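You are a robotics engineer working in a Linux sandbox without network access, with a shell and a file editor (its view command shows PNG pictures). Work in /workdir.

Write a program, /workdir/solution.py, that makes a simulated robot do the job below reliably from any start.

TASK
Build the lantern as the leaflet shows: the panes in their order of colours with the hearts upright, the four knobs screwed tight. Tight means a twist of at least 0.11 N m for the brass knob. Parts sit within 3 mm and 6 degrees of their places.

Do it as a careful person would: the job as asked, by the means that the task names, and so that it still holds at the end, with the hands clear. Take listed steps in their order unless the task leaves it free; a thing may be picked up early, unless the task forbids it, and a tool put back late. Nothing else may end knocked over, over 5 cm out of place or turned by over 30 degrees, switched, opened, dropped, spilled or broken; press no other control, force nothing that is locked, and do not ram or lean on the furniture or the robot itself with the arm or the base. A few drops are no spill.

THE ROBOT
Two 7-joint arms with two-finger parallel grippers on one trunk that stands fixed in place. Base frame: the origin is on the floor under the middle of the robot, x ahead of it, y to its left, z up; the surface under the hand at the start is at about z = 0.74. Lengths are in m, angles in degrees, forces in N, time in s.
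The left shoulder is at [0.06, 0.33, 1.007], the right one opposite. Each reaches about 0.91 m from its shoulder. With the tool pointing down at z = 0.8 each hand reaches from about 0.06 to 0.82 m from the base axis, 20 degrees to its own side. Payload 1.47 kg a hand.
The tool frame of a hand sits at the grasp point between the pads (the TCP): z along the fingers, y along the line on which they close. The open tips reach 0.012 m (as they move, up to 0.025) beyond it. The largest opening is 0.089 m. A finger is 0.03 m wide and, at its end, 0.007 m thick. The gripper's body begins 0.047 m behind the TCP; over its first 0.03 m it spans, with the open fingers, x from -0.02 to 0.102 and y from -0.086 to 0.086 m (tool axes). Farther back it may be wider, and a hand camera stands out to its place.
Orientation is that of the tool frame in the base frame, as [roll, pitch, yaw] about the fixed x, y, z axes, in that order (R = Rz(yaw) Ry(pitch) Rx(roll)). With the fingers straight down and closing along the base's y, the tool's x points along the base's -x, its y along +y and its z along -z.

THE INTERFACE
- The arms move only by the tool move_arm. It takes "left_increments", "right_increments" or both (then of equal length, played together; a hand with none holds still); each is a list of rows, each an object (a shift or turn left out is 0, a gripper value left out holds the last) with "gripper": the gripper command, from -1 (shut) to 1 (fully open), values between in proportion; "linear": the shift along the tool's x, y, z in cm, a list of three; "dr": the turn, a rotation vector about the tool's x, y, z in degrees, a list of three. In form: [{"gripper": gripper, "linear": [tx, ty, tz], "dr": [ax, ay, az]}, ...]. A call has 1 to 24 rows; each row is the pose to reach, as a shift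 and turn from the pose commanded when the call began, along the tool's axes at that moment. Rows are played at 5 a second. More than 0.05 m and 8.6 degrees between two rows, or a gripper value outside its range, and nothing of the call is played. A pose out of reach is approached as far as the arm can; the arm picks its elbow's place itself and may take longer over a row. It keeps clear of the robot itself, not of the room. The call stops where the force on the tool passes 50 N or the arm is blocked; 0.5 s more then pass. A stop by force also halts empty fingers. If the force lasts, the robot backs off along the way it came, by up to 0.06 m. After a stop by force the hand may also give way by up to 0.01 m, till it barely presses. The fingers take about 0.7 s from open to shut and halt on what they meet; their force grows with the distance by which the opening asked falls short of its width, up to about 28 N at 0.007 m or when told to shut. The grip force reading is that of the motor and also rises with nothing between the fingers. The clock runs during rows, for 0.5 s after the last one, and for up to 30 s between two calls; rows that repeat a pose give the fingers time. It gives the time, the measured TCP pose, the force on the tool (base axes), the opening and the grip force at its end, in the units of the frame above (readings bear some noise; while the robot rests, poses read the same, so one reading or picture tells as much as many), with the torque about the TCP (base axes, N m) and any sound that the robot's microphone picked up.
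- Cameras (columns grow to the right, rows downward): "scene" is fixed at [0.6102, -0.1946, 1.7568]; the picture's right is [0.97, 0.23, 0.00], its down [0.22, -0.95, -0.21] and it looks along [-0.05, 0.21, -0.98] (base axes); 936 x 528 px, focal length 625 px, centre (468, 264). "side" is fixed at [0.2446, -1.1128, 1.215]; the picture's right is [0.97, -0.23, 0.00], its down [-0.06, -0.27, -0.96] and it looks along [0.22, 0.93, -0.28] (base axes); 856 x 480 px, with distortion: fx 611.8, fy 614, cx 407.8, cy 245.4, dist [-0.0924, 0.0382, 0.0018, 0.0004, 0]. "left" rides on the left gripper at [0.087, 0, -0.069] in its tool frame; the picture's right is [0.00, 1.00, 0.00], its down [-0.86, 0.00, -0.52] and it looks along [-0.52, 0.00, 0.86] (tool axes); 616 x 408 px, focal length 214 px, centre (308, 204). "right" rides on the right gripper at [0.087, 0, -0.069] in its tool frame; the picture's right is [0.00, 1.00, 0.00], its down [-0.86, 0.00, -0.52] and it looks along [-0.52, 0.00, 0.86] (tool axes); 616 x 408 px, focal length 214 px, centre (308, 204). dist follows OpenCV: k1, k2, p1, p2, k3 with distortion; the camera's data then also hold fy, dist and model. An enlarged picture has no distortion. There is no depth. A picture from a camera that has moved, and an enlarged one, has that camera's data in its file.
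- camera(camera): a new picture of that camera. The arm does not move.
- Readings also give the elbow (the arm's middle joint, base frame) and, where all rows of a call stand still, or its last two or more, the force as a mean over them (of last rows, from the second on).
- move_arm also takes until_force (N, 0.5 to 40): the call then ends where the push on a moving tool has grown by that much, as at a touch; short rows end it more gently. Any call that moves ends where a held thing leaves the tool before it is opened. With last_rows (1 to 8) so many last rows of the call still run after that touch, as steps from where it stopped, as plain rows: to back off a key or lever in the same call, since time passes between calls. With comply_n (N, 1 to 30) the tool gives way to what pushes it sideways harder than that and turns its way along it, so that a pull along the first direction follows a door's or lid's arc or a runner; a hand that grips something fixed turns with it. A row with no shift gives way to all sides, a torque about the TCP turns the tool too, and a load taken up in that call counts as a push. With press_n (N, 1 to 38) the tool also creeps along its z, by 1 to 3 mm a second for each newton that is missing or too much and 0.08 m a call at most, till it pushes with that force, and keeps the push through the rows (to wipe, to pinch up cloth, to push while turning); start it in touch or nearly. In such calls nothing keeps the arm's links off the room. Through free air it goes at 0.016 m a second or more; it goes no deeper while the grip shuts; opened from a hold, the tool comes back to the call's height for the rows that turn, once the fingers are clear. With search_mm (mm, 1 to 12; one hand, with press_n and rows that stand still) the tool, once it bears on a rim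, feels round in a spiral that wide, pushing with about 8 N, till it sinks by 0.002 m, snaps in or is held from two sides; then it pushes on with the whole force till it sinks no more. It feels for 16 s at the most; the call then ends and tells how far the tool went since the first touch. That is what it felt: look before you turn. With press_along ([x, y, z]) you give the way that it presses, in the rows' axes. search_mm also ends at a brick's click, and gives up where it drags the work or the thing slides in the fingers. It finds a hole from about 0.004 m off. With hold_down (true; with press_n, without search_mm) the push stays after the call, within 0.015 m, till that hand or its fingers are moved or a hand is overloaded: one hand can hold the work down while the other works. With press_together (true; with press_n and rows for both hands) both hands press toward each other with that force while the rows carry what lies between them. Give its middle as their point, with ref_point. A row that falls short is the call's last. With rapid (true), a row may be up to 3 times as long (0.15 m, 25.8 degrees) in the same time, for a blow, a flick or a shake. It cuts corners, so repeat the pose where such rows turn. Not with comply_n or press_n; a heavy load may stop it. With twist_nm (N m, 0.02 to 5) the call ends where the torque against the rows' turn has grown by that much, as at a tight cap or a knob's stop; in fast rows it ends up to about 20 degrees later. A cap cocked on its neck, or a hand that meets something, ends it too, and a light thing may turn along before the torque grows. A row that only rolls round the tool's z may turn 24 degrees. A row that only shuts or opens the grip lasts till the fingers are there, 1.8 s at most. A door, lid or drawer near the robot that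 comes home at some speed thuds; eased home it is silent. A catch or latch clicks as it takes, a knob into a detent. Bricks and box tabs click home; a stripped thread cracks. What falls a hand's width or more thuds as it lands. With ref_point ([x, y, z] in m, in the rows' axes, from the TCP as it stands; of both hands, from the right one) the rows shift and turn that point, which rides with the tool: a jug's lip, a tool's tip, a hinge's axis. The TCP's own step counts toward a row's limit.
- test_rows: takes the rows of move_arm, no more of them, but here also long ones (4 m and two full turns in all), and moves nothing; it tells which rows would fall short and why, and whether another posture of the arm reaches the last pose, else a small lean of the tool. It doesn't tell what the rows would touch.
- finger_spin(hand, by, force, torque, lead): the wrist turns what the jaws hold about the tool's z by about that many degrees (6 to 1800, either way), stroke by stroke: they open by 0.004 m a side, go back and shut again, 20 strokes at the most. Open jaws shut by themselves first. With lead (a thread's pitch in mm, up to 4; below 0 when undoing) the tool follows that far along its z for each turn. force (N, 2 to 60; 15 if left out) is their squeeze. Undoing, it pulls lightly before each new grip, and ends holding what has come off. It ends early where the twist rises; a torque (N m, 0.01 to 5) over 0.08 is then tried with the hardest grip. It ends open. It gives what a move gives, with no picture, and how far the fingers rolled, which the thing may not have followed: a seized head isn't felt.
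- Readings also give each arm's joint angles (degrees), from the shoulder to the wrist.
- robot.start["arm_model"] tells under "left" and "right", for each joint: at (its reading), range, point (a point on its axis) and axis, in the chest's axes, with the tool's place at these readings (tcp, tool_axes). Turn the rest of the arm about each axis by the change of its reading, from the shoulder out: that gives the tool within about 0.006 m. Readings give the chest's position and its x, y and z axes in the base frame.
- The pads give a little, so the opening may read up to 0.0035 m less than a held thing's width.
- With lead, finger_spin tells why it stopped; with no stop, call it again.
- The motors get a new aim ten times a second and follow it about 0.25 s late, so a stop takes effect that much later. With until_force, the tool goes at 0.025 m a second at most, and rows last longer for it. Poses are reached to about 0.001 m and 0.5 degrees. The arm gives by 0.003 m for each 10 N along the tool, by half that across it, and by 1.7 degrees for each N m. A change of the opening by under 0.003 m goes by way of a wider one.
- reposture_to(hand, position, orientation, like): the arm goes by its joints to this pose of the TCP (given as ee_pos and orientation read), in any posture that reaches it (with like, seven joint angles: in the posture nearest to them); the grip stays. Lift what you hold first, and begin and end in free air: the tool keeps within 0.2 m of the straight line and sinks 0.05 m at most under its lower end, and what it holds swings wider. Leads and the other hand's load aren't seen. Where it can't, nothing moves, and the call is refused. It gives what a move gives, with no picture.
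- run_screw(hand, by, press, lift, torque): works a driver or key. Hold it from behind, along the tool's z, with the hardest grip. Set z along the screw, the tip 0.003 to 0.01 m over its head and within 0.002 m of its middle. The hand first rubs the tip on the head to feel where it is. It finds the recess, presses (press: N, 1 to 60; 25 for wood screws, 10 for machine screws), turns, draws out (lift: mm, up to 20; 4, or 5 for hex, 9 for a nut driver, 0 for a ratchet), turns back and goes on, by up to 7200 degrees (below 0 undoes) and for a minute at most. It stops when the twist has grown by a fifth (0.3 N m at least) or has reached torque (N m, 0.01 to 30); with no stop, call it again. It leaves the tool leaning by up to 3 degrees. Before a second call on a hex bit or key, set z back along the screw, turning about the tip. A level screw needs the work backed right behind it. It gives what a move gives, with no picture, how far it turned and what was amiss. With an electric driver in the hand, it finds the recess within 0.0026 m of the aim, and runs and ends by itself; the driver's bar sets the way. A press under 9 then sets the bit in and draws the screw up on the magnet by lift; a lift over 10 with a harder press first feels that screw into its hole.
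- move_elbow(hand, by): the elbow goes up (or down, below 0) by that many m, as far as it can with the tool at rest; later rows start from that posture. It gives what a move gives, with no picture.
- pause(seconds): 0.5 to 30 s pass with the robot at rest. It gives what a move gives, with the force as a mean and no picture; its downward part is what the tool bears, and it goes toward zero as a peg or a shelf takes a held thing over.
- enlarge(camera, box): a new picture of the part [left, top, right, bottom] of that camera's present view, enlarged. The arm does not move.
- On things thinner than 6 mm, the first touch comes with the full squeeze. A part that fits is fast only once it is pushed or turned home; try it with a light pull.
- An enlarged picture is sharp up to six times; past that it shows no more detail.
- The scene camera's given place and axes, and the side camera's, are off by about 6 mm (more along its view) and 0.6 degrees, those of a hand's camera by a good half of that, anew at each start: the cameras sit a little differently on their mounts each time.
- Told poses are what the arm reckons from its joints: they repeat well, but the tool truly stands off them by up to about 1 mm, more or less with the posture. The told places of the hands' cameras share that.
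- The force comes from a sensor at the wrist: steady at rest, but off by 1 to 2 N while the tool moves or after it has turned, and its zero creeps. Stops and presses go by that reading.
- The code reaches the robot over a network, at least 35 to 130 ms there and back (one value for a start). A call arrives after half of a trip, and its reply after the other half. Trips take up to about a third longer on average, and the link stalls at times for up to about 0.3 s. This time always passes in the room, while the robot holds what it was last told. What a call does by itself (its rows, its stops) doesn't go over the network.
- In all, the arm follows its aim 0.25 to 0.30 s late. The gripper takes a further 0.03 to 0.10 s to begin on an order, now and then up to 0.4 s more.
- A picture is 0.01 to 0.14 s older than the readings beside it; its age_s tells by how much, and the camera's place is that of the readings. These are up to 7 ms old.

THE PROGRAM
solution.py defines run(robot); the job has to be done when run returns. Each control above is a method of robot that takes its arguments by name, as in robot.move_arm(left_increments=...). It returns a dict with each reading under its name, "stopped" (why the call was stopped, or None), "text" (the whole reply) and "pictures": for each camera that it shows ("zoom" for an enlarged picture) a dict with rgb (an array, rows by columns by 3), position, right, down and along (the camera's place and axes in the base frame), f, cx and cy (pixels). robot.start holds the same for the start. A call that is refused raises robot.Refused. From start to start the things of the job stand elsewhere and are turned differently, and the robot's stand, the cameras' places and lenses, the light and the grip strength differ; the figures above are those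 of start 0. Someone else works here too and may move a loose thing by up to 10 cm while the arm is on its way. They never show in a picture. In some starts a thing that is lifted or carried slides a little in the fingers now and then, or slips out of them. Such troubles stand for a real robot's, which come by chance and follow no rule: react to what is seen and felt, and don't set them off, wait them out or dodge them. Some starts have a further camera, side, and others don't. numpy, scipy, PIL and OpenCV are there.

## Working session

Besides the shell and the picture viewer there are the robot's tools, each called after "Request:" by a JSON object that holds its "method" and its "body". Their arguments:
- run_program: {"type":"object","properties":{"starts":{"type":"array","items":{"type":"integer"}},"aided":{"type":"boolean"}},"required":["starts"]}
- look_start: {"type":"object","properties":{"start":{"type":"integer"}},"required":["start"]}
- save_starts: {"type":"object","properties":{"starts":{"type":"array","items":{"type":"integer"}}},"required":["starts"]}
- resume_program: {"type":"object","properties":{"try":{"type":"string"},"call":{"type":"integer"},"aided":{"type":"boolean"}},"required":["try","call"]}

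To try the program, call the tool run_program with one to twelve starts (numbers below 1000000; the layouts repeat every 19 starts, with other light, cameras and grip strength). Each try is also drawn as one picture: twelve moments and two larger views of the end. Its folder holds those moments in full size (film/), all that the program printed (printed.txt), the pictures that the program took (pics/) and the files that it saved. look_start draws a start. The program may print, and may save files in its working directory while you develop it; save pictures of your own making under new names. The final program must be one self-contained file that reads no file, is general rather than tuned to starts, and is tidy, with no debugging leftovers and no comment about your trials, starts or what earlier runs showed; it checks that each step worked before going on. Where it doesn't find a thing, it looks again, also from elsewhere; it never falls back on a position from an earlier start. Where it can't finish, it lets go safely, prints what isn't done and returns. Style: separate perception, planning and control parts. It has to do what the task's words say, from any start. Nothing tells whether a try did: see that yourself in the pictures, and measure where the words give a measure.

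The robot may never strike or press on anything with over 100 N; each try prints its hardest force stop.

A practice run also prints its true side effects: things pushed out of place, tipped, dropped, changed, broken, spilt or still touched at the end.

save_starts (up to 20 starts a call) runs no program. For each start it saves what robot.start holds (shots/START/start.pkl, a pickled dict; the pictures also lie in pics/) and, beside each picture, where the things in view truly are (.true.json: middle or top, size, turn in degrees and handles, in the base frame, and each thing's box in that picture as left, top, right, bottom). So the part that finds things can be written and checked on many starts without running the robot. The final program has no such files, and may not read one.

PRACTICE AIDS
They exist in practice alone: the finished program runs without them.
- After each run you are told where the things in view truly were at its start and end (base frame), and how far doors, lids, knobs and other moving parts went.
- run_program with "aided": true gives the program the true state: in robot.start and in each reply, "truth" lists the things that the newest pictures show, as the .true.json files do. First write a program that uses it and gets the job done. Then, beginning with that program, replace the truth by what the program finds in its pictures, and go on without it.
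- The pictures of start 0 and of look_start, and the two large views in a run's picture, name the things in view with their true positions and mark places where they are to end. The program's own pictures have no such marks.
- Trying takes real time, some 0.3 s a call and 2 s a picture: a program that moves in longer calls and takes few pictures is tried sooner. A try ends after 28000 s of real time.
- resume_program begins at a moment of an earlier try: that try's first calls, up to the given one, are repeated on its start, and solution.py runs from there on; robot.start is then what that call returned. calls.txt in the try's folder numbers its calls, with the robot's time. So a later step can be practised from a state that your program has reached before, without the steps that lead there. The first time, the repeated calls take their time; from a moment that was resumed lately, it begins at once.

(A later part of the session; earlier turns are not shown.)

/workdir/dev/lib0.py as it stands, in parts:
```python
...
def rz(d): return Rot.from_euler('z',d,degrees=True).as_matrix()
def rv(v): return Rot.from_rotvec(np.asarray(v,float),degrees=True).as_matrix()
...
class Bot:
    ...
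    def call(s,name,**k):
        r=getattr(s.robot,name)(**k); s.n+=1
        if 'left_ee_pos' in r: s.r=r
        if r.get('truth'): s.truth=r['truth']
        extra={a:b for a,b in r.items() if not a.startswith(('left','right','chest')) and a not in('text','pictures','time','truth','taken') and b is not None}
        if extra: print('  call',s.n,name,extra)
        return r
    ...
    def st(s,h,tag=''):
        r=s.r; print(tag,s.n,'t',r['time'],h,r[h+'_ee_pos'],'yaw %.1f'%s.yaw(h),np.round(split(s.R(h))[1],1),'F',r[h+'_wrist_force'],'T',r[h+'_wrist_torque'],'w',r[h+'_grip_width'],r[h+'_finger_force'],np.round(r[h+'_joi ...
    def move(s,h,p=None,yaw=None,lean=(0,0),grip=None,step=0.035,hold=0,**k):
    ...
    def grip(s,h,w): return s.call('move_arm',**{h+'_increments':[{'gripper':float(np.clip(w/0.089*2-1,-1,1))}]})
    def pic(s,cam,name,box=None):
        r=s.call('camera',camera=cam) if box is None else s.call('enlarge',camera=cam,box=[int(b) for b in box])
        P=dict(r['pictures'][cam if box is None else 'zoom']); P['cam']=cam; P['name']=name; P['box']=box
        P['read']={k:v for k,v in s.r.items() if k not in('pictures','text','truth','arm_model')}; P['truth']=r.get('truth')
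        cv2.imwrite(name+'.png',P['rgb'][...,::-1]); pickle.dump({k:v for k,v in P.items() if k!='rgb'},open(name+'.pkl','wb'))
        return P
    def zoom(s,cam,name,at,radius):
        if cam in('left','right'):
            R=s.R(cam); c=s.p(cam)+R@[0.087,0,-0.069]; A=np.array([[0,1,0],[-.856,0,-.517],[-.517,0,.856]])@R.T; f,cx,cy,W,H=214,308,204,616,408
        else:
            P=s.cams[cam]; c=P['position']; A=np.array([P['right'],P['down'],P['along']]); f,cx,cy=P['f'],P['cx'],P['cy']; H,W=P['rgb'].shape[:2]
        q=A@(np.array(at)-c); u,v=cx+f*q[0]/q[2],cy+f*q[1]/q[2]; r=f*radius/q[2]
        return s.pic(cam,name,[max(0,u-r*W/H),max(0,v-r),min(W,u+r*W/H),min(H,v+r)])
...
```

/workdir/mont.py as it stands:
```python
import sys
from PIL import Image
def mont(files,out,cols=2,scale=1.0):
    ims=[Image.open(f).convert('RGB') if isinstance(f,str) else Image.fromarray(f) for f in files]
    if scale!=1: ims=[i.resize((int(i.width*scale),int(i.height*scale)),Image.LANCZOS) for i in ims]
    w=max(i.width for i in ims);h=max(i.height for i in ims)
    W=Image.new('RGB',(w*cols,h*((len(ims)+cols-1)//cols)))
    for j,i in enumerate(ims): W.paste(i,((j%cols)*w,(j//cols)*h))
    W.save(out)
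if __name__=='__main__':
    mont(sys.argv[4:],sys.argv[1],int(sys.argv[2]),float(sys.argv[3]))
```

View /workdir/v/a.png

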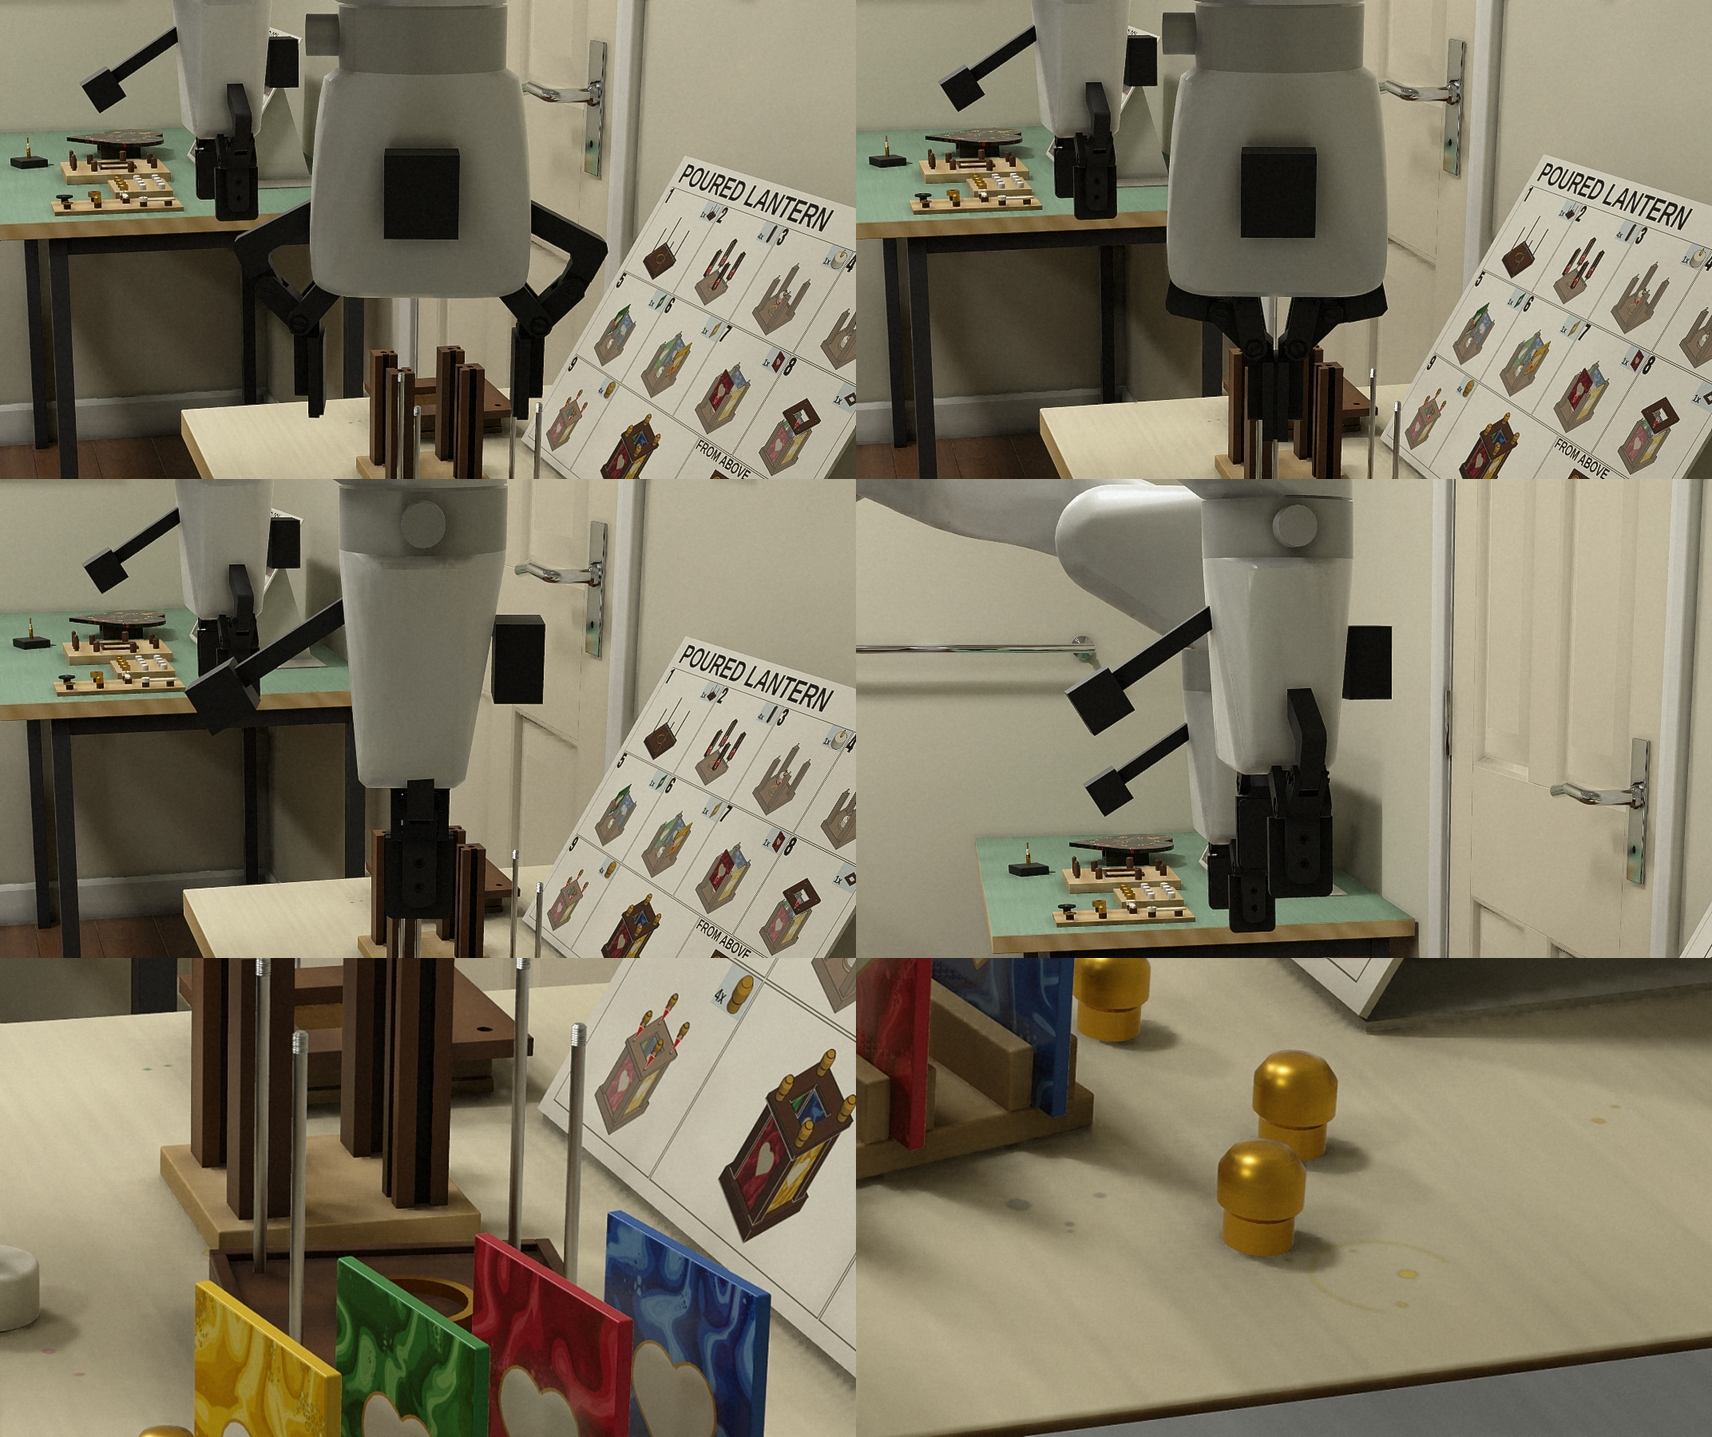

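View /workdir/v/b.png

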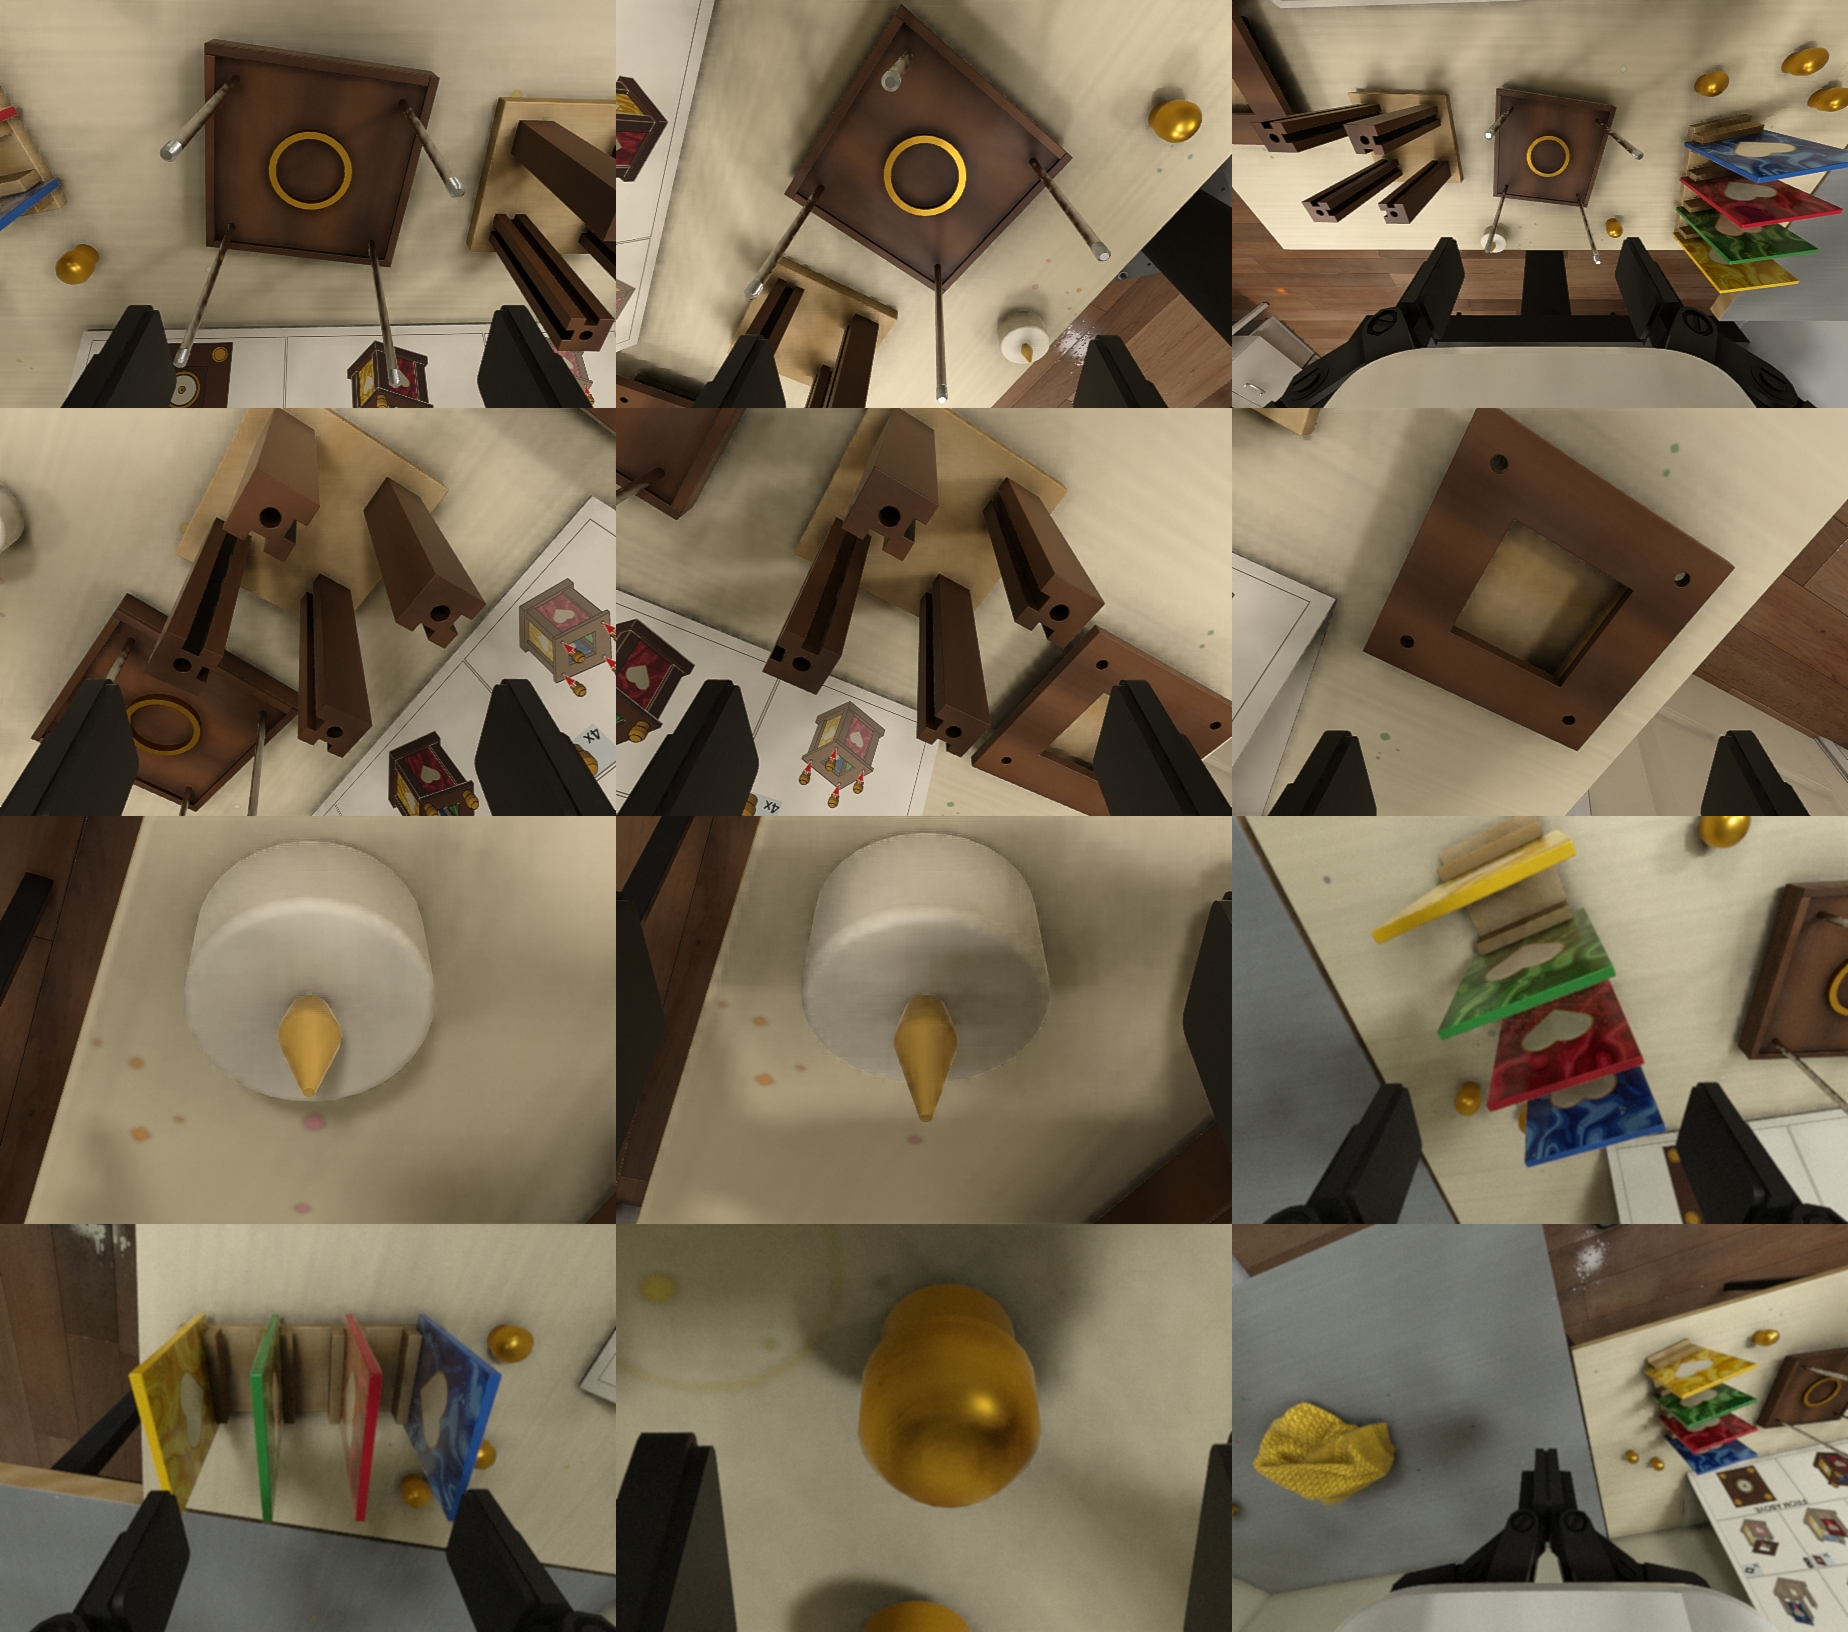

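```bash
cd /workdir; cat > dev/geo.py <<'E'
import sys; sys.path.insert(0,'/workdir/dev'); sys.path.insert(0,'/workdir')
from lib0 import *
from scipy.optimize import least_squares
from mont import mont
def load(d,n):
    P=pickle.load(open(f'{d}/{n}.pkl','rb')); P['rgb']=cv2.imread(f'{d}/{n}.png')[...,::-1].copy(); return P
def cam(P,m):
    A=np.array([P['right'],P['down'],P['along']]); u,_,v=np.linalg.svd(A); A=u@v
    return np.array(P['position'])+A.T@m[:3]/1000, rv(m[3:]).T@A
def proj(P,m,X):
    C,A=cam(P,m); q=(X-C)@A.T
    return q[:,:2]/q[:,2:]*P['f']+[P['cx']-.5,P['cy']-.5]
def seg(a,b,n): 
    t=(np.arange(n)+.5)[:,None]/n; a=np.array(a,float); b=np.array(b,float); return a+(b-a)*t,np.tile((b-a)/np.linalg.norm(b-a),(n,1))
def poly(pts,z,n): return [seg([*pts[i],z],[*pts[(i+1)%len(pts)],z],n) for i in range(len(pts))]
def sq(h,k=None): k=k or h; return [(h,k),(-h,k),(-h,-k),(h,-k)]
def circ(c,r,z,n):
    a=np.arange(n)*2*np.pi/n; return [(np.c_[c[0]+r*np.cos(a),c[1]+r*np.sin(a),np.full(n,z)],np.c_[-np.sin(a),np.cos(a),0*a])]
def cyl(c,r,z0,z1,C,n):
    d=C[:2]-c; a=math.atan2(d[1],d[0]); b=math.acos(min(1,r/np.linalg.norm(d)))
    return [seg([c[0]+r*math.cos(t),c[1]+r*math.sin(t),z0],[c[0]+r*math.cos(t),c[1]+r*math.sin(t),z1],n) for t in(a+b,a-b)]
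def hidden(X,C,boxes):
    h=np.zeros(len(X),bool); D=C-X; D[np.abs(D)<1e-9]=1e-9
    for lo,hi in boxes:
        a=(np.array(lo)+.15-X)/D; b=(np.array(hi)-.15-X)/D
        t0=np.minimum(a,b).max(1); t1=np.maximum(a,b).min(1); h|=(t1>np.maximum(t0,0))&(t0<1)
    return h
def measure(P,uv,n,W):
    if 'g' not in P: P['g']=cv2.GaussianBlur(np.sqrt(P['rgb'].astype(np.float32)+5),(0,0),.7)
    s=np.arange(-W-1,W+1.01,.5); t=np.c_[-n[:,1],n[:,0]]; pr=0
    for k in(-1.5,0,1.5):
        q=(uv[:,None]+n[:,None]*s[None,:,None]+k*t[:,None]).astype(np.float32)
        pr=pr+cv2.remap(P['g'],q[...,0],q[...,1],cv2.INTER_CUBIC)/3
    g=np.linalg.norm(pr[:,2:]-pr[:,:-2],axis=2); s=s[1:-1]
    pk=(g[:,1:-1]>=g[:,2:])&(g[:,1:-1]>g[:,:-2]); sc=pk*g[:,1:-1]/(g[:,1:-1]+.5)*np.exp(-.5*(s[1:-1]/(W*.6))**2)
    i=sc.argmax(1)+1; r=np.arange(len(uv)); a,b,c=g[r,i-1],g[r,i],g[r,i+1]
    return s[i]+.25*(a-c)/np.minimum(a-2*b+c,-1e-6),np.where(sc.max(1)>0,b/(b+.7),0)
def solve(pics,model,x,free,Ws,prior={},out=None,fs=.5):
    def world(P,x):
        m=np.array([x.get(P['cam']+str(i),0) for i in range(6)]); C,_=cam(P,m); XX=[];TT=[];HH=[]
        for (o,yaw,fn) in model(x):
            R=rz(yaw); Cl=R.T@(C*1000-o); E,B=fn(Cl); X=np.vstack([e[0] for e in E]); T=np.vstack([e[1] for e in E])
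            XX.append(X@R.T+o); TT.append(T@R.T); HH.append((o,R,B))
        X=np.vstack(XX)+[x.get(P['name']+a,0) for a in 'xyz']
        return m,C,X,np.vstack(TT),HH
    for W in Ws:
        obs=[]
        for P in pics:
            m,C,X,T,HH=world(P,x); uv=proj(P,m,X/1000); t=proj(P,m,(X+T*.1)/1000)-uv; t/=np.linalg.norm(t,axis=1)[:,None]; n=np.c_[t[:,1],-t[:,0]]
            ok=(uv>5).all(1)&(uv<np.array(P['rgb'].shape[1::-1])-5).all(1)
            X0=X-[x.get(P['name']+a,0) for a in 'xyz']
            for o,R,B in HH: ok&=~hidden((X0-o)@R,R.T@(C*1000-o),B)
            d,w=measure(P,uv,n,W); obs.append((uv+n*d[:,None],n,w*ok,ok))
        def res(v):
            y={**x,**dict(zip(free,v))}; r=[]
            for P,(q,n,w,ok) in zip(pics,obs):
                m,C,X,T,_=world(P,y); e=((proj(P,m,X/1000)-q)*n).sum(1); c=max(fs,W/5)
                r.append((w*np.sign(e)*c*np.sqrt(np.log1p((e/c)**2)))[ok])
            r.append([(y[k]-a)/s for k,(a,s) in prior.items() if k in free]); return np.concatenate(r)
        s=least_squares(res,[x.get(k,0)+1e-3 for k in free],max_nfev=8,diff_step=None,x_scale=1); x={**x,**dict(zip(free,s.x))}
    print('rms',np.sqrt(np.mean(s.fun**2)),{k:round(float(x[k]),2) for k in free})
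    if out:
        ims=[]
        for P,o in zip(pics,obs):
            m,C,X,T,_=world(P,x); im=cv2.resize(P['rgb'],None,fx=1.5,fy=1.5,interpolation=cv2.INTER_CUBIC)
            for u in proj(P,m,X/1000)[o[3]]: cv2.circle(im,tuple(np.round(((u+.5)*1.5-.5)*16).astype(int)),12,(0,255,255),-1,cv2.LINE_AA,4)
            ims.append(im)
        mont(ims[:4],out,2)
    return x
def frame(h,i,z0,z1): return [((-h,-h,z0),(h,-i,z1)),((-h,i,z0),(h,h,z1)),((-h,-h,z0),(-i,h,z1)),((i,-h,z0),(h,h,z1))]
def base(x):
    def fn(C):
        E=poly(sq(x['h']),x['zr'],25)+poly(sq(x['h']),0,25)+poly(sq(x['hi']),x['zr'],25)+poly(sq(x['hi']),x['zf'],25)+circ((0,0),x['ro'],x['zg'],60)+circ((0,0),x['ri'],x['zg'],60)
        B=[((-x['h'],-x['h'],0),(x['h'],x['h'],x['zf']))]+frame(x['h'],x['hi'],0,x['zr'])
        for c in sq(x['p']): E+=cyl(np.array(c),x['rr'],25,128,C,25)
        return E,B
    return [(np.array([x['x'],x['y'],x['z']]),x['yaw'],fn)]
if __name__=='__main__':
    d='runs/003_start0'
    pics=[load(d,f'lz_base{i}') for i in range(6)]
    for P in pics+[load(d,'l_base0'),load(d,'l_base1')]:
        R=Rot.from_euler('xyz',P['read']['left_orientation'],degrees=True).as_matrix()
        print(np.round(R.T@(P['position']-P['read']['left_ee_pos'])*1000,2),np.round(R.T@P['along'],4),np.round(R.T@P['right'],4),P['f'],P['cx'],P['cy'],P['box'])
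    x=dict(x=608,y=11,z=740,yaw=-8,h=61,hi=56,zr=15,zf=12,ro=24,ri=20,zg=17,p=45,rr=2.5)
    L=[f'left{i}' for i in range(6)]
    x=solve(pics,base,x,['x','y','yaw']+L,[14,10,6,4,3],prior={**{f'left{i}':(0,.3) for i in(3,4,5)}})
    x=solve(pics,base,x,['x','y','yaw','hi','zr','zf','ro','ri','zg','p','rr']+L,[4,3,2,2],out='v/a.png')
    J=[P['name']+a for P in pics for a in 'xyz']
    x=solve(pics,base,x,['x','y','yaw','hi','zr','zf','ro','ri','zg','p','rr']+L+J,[2,2],prior={k:(0,.5) for k in J})
    pickle.dump(x,open('/tmp/x0.pkl','wb'))
E
python3 dev/geo.py
```

```text
[ 8.662e+01  2.000e-02 -6.975e+01] [-0.52   -0.0013  0.8542] [5.0e-04 1.0e+00 1.8e-03] 429.5 327.1 239.1 [np.float64(145.2978267765585), np.float64(85.09966497570316), np.float64(452.3782193716985), np.float64(288.4905743568998)]
[ 86.62  -0.95 -70.55] [-0.5168 -0.0028  0.8561] [-0.0015  1.      0.0024] 418.6 334.4 258.8 [np.float64(137.64414045017585), np.float64(72.18779977148378), np.float64(452.89896971393114), np.float64(280.9929464266984)]
[ 87.63  -0.32 -70.45] [-0.5157 -0.0025  0.8568] [-0.0018  1.      0.0019] 409.5 313.7 271.9 [np.float64(144.06303920414297), np.float64(62.492398843820396), np.float64(466.2852192890801), np.float64(275.9122843546229)]
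[ 87.38   0.66 -70.16] [-5.149e-01  7.000e-04  8.573e-01] [-0.0015  1.     -0.0018] 413.3 289.7 266.8 [np.float64(158.92026950858406), np.float64(66.73726685317367), np.float64(477.1464337087825), np.float64(277.51044054421425)]
[ 86.45   1.27 -69.5 ] [-0.5179 -0.0009  0.8555] [-3.2e-03  1.0e+00 -9.0e-04] 428.1 286.0 246.0 [np.float64(165.28952424419327), np.float64(81.25456387542484), np.float64(473.777648999155), np.float64(285.57786728455534)]
[ 85.65   0.77 -70.25] [-5.186e-01  7.000e-04  8.551e-01] [-0.0013  1.0001 -0.0017] 432.3 303.0 232.3 [np.float64(158.0060041423013), np.float64(89.5500427086627), np.float64(463.1467883213825), np.float64(291.65627638571647)]
[ 8.642e+01 -8.000e-02 -6.925e+01] [-5.181e-01 -4.000e-04  8.553e-01] [3.e-04 1.e+00 7.e-04] 214.0 308.0 204.0 None
[ 86.71  -1.   -70.55] [-0.5168 -0.0024  0.8561] [-7.0000e-04  1.0001e+00  2.4000e-03] 214.0 308.0 204.0 None
rms 0.33981396444577433 {'x': 609.33, 'y': 10.34, 'yaw': -7.91, 'left0': -0.0, 'left1': -0.55, 'left2': -1.88, 'left3': -0.04, 'left4': 0.04, 'left5': 0.02}
rms 0.2479725960946459 {'x': 609.29, 'y': 10.29, 'yaw': -8.16, 'hi': 55.93, 'zr': 17.22, 'zf': 14.36, 'ro': 24.07, 'ri': 19.91, 'zg': 19.71, 'p': 45.13, 'rr': 2.14, 'left0': 0.58, 'left1': 0.35, 'left2': -3.88, 'left3': -0.11, 'left4': -0.14, 'left5': 0.27}
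rms 0.2243451472110162 {'x': 609.88, 'y': 10.9, 'yaw': -3.97, 'hi': 55.93, 'zr': 17.05, 'zf': 14.24, 'ro': 24.06, 'ri': 19.9, 'zg': 19.57, 'p': 45.1, 'rr': 2.15, 'left0': -5.89, 'left1': 0.41, 'left2': -3.52, 'left3': -0.1, 'left4': 2.03, 'left5': -3.32, 'lz_base0x': 0.06, 'lz_base0y': -0.09, 'lz_base0z': 0.7, 'lz_base1x': -0.14, 'lz_base1y': -0.01, 'lz_base1z': -0.1, 'lz_base2x': -0.02, 'lz_base2y': -0.01, 'lz_base2z': -0.26, 'lz_base3x': -0.02, 'lz_base3y': 0.07, 'lz_base3z': -0.17, 'lz_base4x': 0.02, 'lz_base4y': 0.11, 'lz_base4z': -0.15, 'lz_base5x': 0.1, 'lz_base5y': -0.07, 'lz_base5z': -0.02}
```

View /workdir/v/a.png

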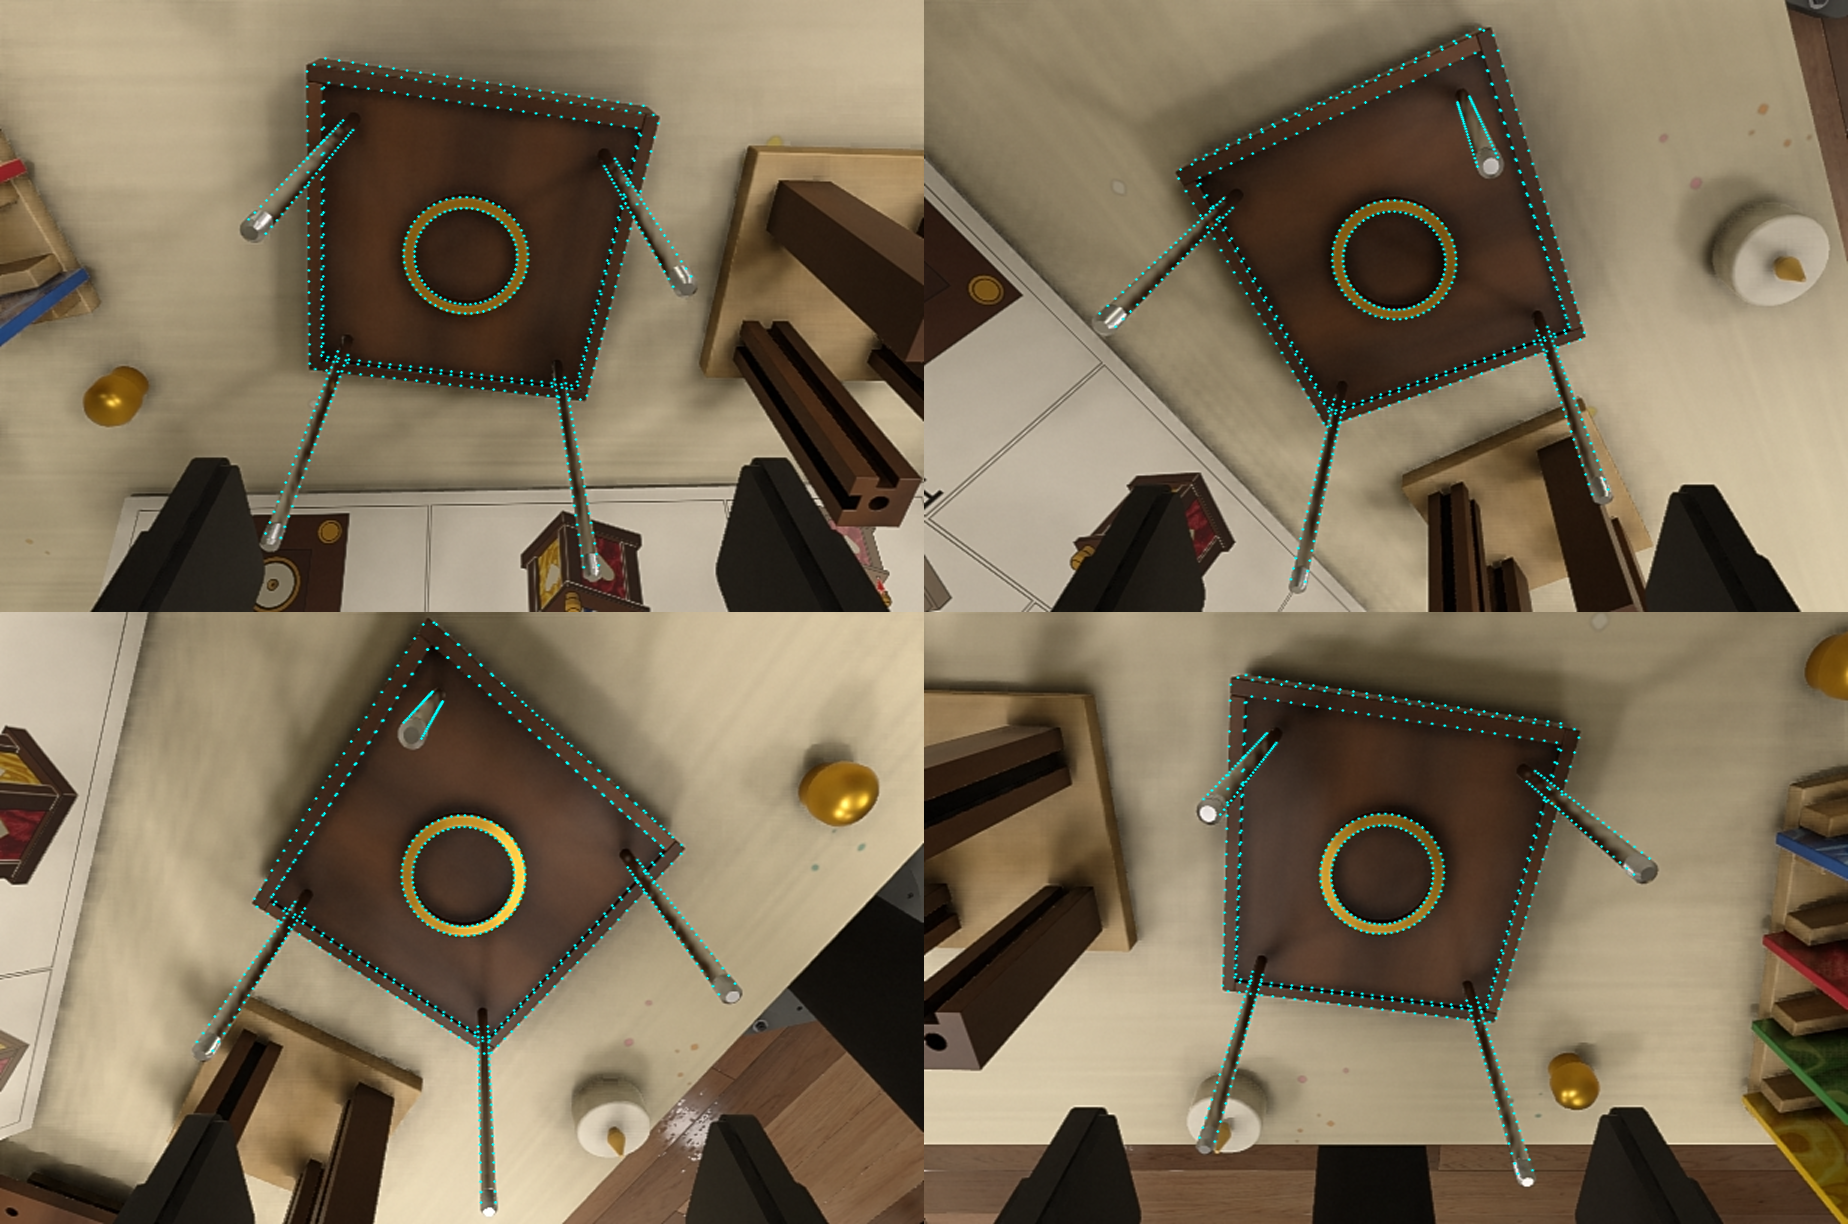

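```bash
cd /workdir; cat > dev/geo2.py <<'E'
from geo import *
d='runs/003_start0'
for i in range(0,19,2):
    s=pickle.load(open(f'shots/{i}/start.pkl','rb')); o=[]
    for h in('left','right'):
        R=Rot.from_euler('xyz',s[h+'_orientation'],degrees=True).as_matrix(); P=s['pictures'][h]
        o+=[np.round(R.T@(P['position']-s[h+'_ee_pos'])*1000,1).tolist(),np.round(R.T@P['along'],4).tolist()]
    print(i,*o)
x=dict(left0=.58,left1=.35,left2=-3.88,left3=-.11,left4=-.14,left5=.27)
L=[f'left{i}' for i in range(6)]
def post(x):
    def fn(C):
        h,g,e=x['h'],x['g'],x['e']
        pts=[(h,h),(g,h),(g,e),(-g,e),(-g,h),(-h,h),(-h,-h),(h,-h),(h,-g),(e,-g),(e,g),(h,g)]
        E=poly(pts,x['L'],8)+poly(pts,0,4)+circ((0,0),x['b'],x['L'],24)+[seg([*p,0],[*p,x['L']],15) for p in pts]
        B=[((-h,-h,0),(e,e,100)),((-h,-h,0),(h,-g,100)),((-h,-h,0),(-g,h,100)),((g,g,0),(h,h,100))]
        return E,B
    return [(np.array([x[f'x{i}'],x[f'y{i}'],x['z']]),x[f'a{i}'],fn) for i in range(4)]
y=dict(x,h=10,g=3.2,e=5.5,b=2.9,L=100,z=752)
for i,p in enumerate([(592,199,-91),(591,139,-1),(652,198,-91),(651,138,179)]): y.update({f'x{i}':p[0]+1,f'y{i}':p[1]-.5,f'a{i}':p[2]})
pics=[load(d,f'lz_post{i}') for i in range(4)]
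F=[a+str(i) for i in range(4) for a in 'xya']
y=solve(pics,post,y,F,[8,5,4])
y=solve(pics,post,y,F+['h','g','e','b','z','L'],[4,3,2,2],out='v/a.png')
def roof(x):
    def fn(C):
        E=poly(sq(x['h']),8,25)+poly(sq(x['h']),0,25)+poly(sq(x['hi']),8,25)+poly(sq(x['hi']),0,25)
        for c in sq(x['p']): E+=circ(c,x['r'],8,16)
        return E,frame(x['h'],x['hi'],0,8)
    return [(np.array([x['x'],x['y'],x['z']]),x['yaw'],fn)]
y=dict(x,x=685,y=335,z=760,yaw=-91,h=61,hi=28,p=45,r=3.3)
pics=[load(d,f'lz_roof{i}') for i in range(4)]
y=solve(pics,roof,y,['x','y','yaw','hi'],[8,5,4])
y=solve(pics,roof,y,['x','y','yaw','hi','z','p','r','h'],[4,3,2,2])
def pane(x):
    def fn(C):
        pts=sq(x['w'],x['t']); E=poly(pts,x['H'],15)+[seg([*p,25],[*p,x['H']],15) for p in pts]
        return E,[((-x['w'],-x['t'],0),(x['w'],x['t'],x['H']))]
    return [(np.array([x[f'x{i}'],x[f'y{i}'],x['z']]),x[f'a{i}'],fn) for i in range(4)]
y=dict(w=38.5,t=2.5,H=99,z=750)
for i,p in enumerate([(584,-193),(496,-212),(628,-183),(540,-202)]): y.update({f'x{i}':p[0],f'y{i}':p[1],f'a{i}':-78})
pics=[load(d,f'rz_pane{i}') for i in range(3)]
Rr=[f'right{i}' for i in range(6)]; pr={f'right{i}':(0,.1) for i in(3,4,5)}
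y=solve(pics,pane,y,F+Rr[:3],[8,5,4],prior=pr)
y=solve(pics,pane,y,F+Rr+['w','t'],[4,3,2,2],prior=pr)
# profile of the knob and the rods from the side camera
P=load(d,'s_knob'); im=P['rgb'][160:320,340:470]; print('knob px/mm',P['f']/np.dot(np.array([.666,-.279,.753])-P['position'],P['along'])/1000, 'elev',np.degrees(np.arcsin((P['position'][2]-.753)/np.linalg.norm(np.array([.666,-.279,.753])-P['position']))))
Q=load(d,'s_base'); print('rod px/mm',Q['f']/np.dot(np.array([.56,-.03,.87])-Q['position'],Q['along'])/1000)
a=cv2.imread('v/a.png')[:612,:924,::-1]
mont([cv2.resize(im,None,fx=4,fy=4,interpolation=cv2.INTER_CUBIC),cv2.resize(Q['rgb'][60:140,270:335],None,fx=8,fy=8,interpolation=cv2.INTER_CUBIC),np.ascontiguousarray(a[:,200:750])],'v/a.png',3)
E
cd dev; sed -i "s#'runs/#'/workdir/runs/#; s#f'shots#f'/workdir/shots#; s#'v/a#'/workdir/v/a#g" geo2.py; python3 geo2.py
```

```text
0 [85.9, -0.6, -70.2] [-0.519, 0.0001, 0.8547] [87.5, -0.1, -69.0] [-0.5193, -0.0021, 0.8546]
2 [85.9, 0.8, -70.4] [-0.5167, 0.0022, 0.8562] [86.5, -0.6, -69.3] [-0.516, 0.0011, 0.8566]
4 [87.1, 0.9, -70.1] [-0.5179, 0.0009, 0.8554] [86.0, -0.3, -69.0] [-0.5169, 0.0017, 0.8561]
6 [87.4, -0.3, -70.4] [-0.5173, -0.0007, 0.8559] [86.9, 0.1, -69.0] [-0.5176, -0.0007, 0.8557]
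8 [85.8, 0.5, -69.3] [-0.516, -0.0004, 0.8566] [86.7, -0.1, -69.1] [-0.5169, -0.0013, 0.8561]
10 [87.3, -0.4, -70.3] [-0.5163, -0.0004, 0.8564] [86.6, 0.8, -69.4] [-0.5164, -0.001, 0.8564]
12 [86.2, 0.8, -70.5] [-0.5179, 0.0011, 0.8555] [86.7, -0.3, -69.2] [-0.5177, 0.0005, 0.8555]
14 [86.8, 0.9, -70.4] [-0.5181, -0.0006, 0.8553] [86.2, -0.3, -69.2] [-0.5174, -0.0009, 0.8558]
16 [86.2, 0.5, -70.1] [-0.5165, -0.0005, 0.8563] [86.3, -0.7, -69.3] [-0.5164, -0.001, 0.8563]
18 [86.0, 0.5, -70.1] [-0.5186, -0.0009, 0.855] [87.1, -0.8, -69.2] [-0.5184, -0.0018, 0.8552]
rms 0.47284033847992885 {'x0': 593.08, 'y0': 198.97, 'a0': -91.64, 'x1': 591.49, 'y1': 138.79, 'a1': -1.21, 'x2': 653.33, 'y2': 197.32, 'a2': -92.24, 'x3': 651.5, 'y3': 136.98, 'a3': 178.12}
rms 0.2573244446537879 {'x0': 593.09, 'y0': 198.92, 'a0': -91.85, 'x1': 591.39, 'y1': 139.0, 'a1': -1.65, 'x2': 653.07, 'y2': 197.2, 'a2': -92.14, 'x3': 651.34, 'y3': 137.2, 'a3': 177.84, 'h': 9.87, 'g': 3.01, 'e': 6.01, 'b': -92287.49, 'z': 749.35, 'L': 99.5}
rms 0.6153529879387016 {'x': 685.43, 'y': 334.9, 'yaw': -91.59, 'hi': 28.9}
rms 0.27158014255688157 {'x': 685.4, 'y': 334.86, 'yaw': -91.31, 'hi': 30.15, 'z': 756.85, 'p': 45.01, 'r': 3.22, 'h': 60.77}
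rms 0.4318450103258948 {'x0': 584.53, 'y0': -192.93, 'a0': -77.11, 'x1': 493.99, 'y1': -214.35, 'a1': -74.95, 'x2': 627.91, 'y2': -183.7, 'a2': -76.59, 'x3': 538.72, 'y3': -203.05, 'a3': -74.77, 'right0': -1.93, 'right1': 1.55, 'right2': -1.75}
rms 0.20742585601626953 {'x0': 453209589.62, 'y0': 94100096.17, 'a0': -77.37, 'x1': -1323413251.88, 'y1': -312104010.14, 'a1': -76.3, 'x2': 1300043319.31, 'y2': 272633102.73, 'a2': -76.61, 'x3': -436310625.31, 'y3': -98163853.99, 'a3': -73.95, 'right0': -35635652.63, 'right1': -208791562.66, 'right2': -2932741849.28, 'right3': 0.01, 'right4': 0.02, 'right5': 0.01, 'w': 757817331.43, 't': 41774749.24}
knob px/mm 3.9167181447798733 elev 26.31335019288212
rod px/mm 3.148068615160218
```

View /workdir/v/a.png

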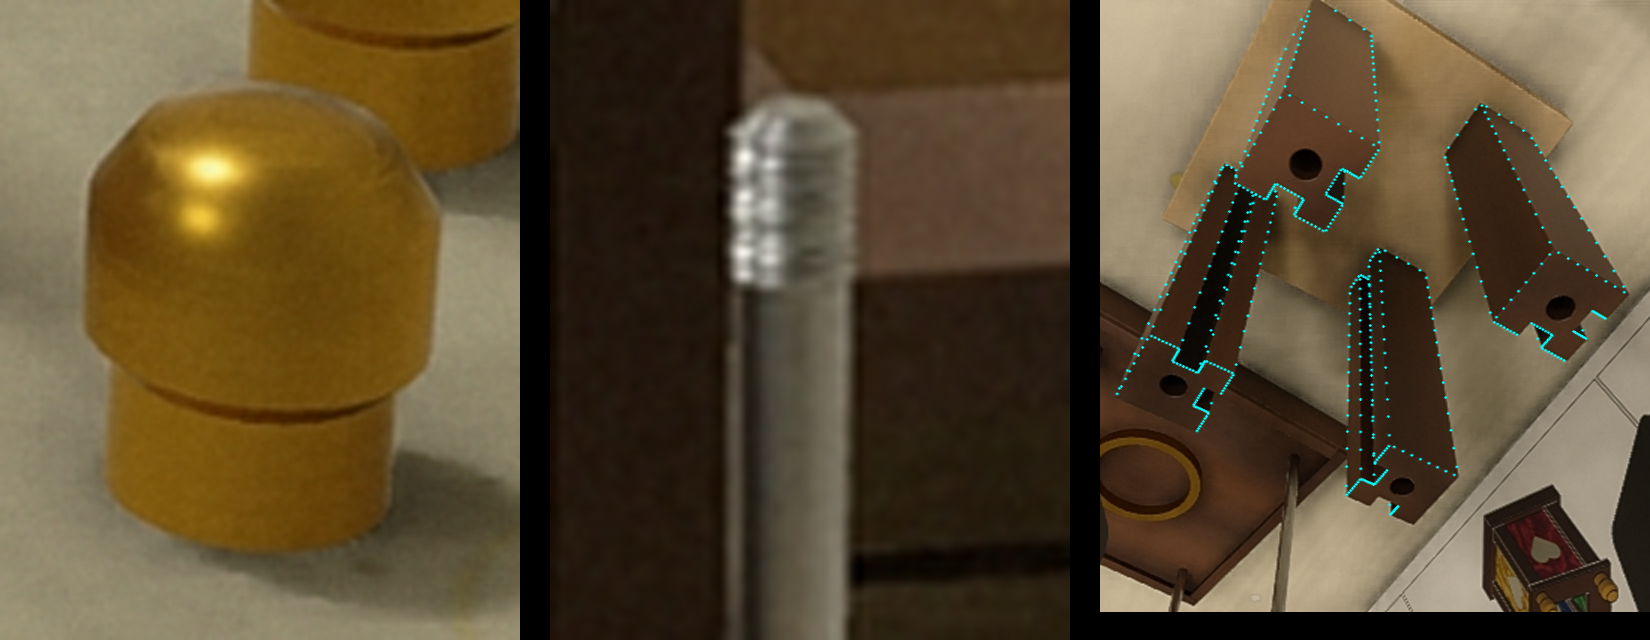

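```bash
cd /workdir; sed -i "s/        if extra: print/        if extra and name!='enlarge': print/" dev/lib0.py; cat > dev/e2.py <<'E'
def run(robot):
    t0=time.time()
    b=Bot(robot); h='left'
    b.move('right',[0.35,-0.45,1.05],yaw=120)
    b.move(h,[0.6,0.02,0.92],yaw=-150); b.st(h)
    box=[150,80,460,285]; k=0
    def shot():
        nonlocal k
        b.pic(h,f'm{k}',box); k+=1
    shot()
    for i in range(2):
        b.call('pause',seconds=0.5); b.st(h); shot()
    for d in [(0.3,0,0)]*3+[(-0.3,0,0)]*3+[(0,0.3,0)]*3+[(0,-0.3,0)]*3+[(2,0,0),(-2,0,0),(0,0,20),(0,0,0),(0,0,-20),(30,0,0),(-30,0,0)]:
        b.call('move_arm',left_increments=[{'linear':[v/10 for v in d]}]); b.st(h,d); shot()
    b.move(h,[0.608,0.011,0.90],yaw=-188,grip=0.07)
    b.move(h,[0.608,0.011,0.79],yaw=-188); b.st(h)
    b.move(h,[0.608,0.011,0.77],yaw=-188,until_force=3,step=0.002); b.st(h,'touch')
    z=b.p(h)[2]
    b.move(h,[0.608,0.011,z+0.006],yaw=-188); b.st(h)
    b.grip(h,0.04); b.st(h,'grip')
    b.call('pause',seconds=0.5); b.st(h)
    b.zoom('side','s_ring',[0.608,0.011,0.8],0.1)
    b.move(h,[0.608,0.011,z+0.011],yaw=-188); b.call('pause',seconds=0.5); b.st(h,'lifted')
    b.zoom('side','s_lift',[0.56,-0.02,0.76],0.04)
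    b.move(h,[0.608,0.011,z+0.006],yaw=-188); b.st(h)
    b.move(h,[0.53,0.0,z+0.006],yaw=-188,step=0.008); b.st(h,'dragged')
    b.move(h,[0.53,0.0,z+0.006],yaw=-183,step=0.008); b.st(h,'dragged')
    b.grip(h,0.07); b.st(h)
    b.move(h,[0.53,0.0,0.92],yaw=-183)
    b.zoom('side','s_base',[0.5,-0.04,0.76],0.04)
    b.move(h,[0.46,0.0,0.92],yaw=-183)
    b.move(h,[0.42,0.0,0.80],yaw=-183)
    b.zoom(h,'l_low',[0.53,0.0,0.755],0.06)
    b.move(h,[0.42,0.0,0.95],yaw=-183)
    print(time.time()-t0)
E
cat dev/lib0.py dev/e2.py > solution.py; cat > dev/geo3.py <<'E'
from geo import *
import glob
d=sorted(glob.glob('/workdir/runs/*'))[-1]
x=dict(x=609.3,y=10.3,z=743,yaw=-8.2,h=61,hi=56,zr=17,zf=14,ro=24,ri=20,zg=19.6,p=45,rr=2.2,left0=.58,left1=-1.15,left2=-1.3,left3=-.11,left4=-.14,left5=.27)
M=np.array([[0,1,0],[-.8557,0,-.5175],[-.5175,0,.8557]])
for k in range(22):
    P=load(d,f'm{k}')
    import io,contextlib
    with contextlib.redirect_stdout(io.StringIO()): y=solve([P],base,x,['x','y','z','yaw'],[8,4,2,2])
    C,A=cam(P,np.zeros(6)); Rt=A.T@M; pc=C*1000-Rt@[86.6,0,-69.3]; pe=np.array(P['read']['left_ee_pos'])*1000
    o=np.array([y['x'],y['y'],y['z']])
    if k==0: R0=Rt; pc0=pc; o0=o
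    f=lambda v:np.round(R0.T@v,2)
    print(k,'cam',f(pc-pc0),'ee',f(pe-pc0),'vision',f(pc-pc0-(o-o0)),'rot',np.round(Rot.from_matrix(R0.T@Rt).as_rotvec(degrees=True),2),round(y['yaw'],2))
E
```

```text
(no output)
```

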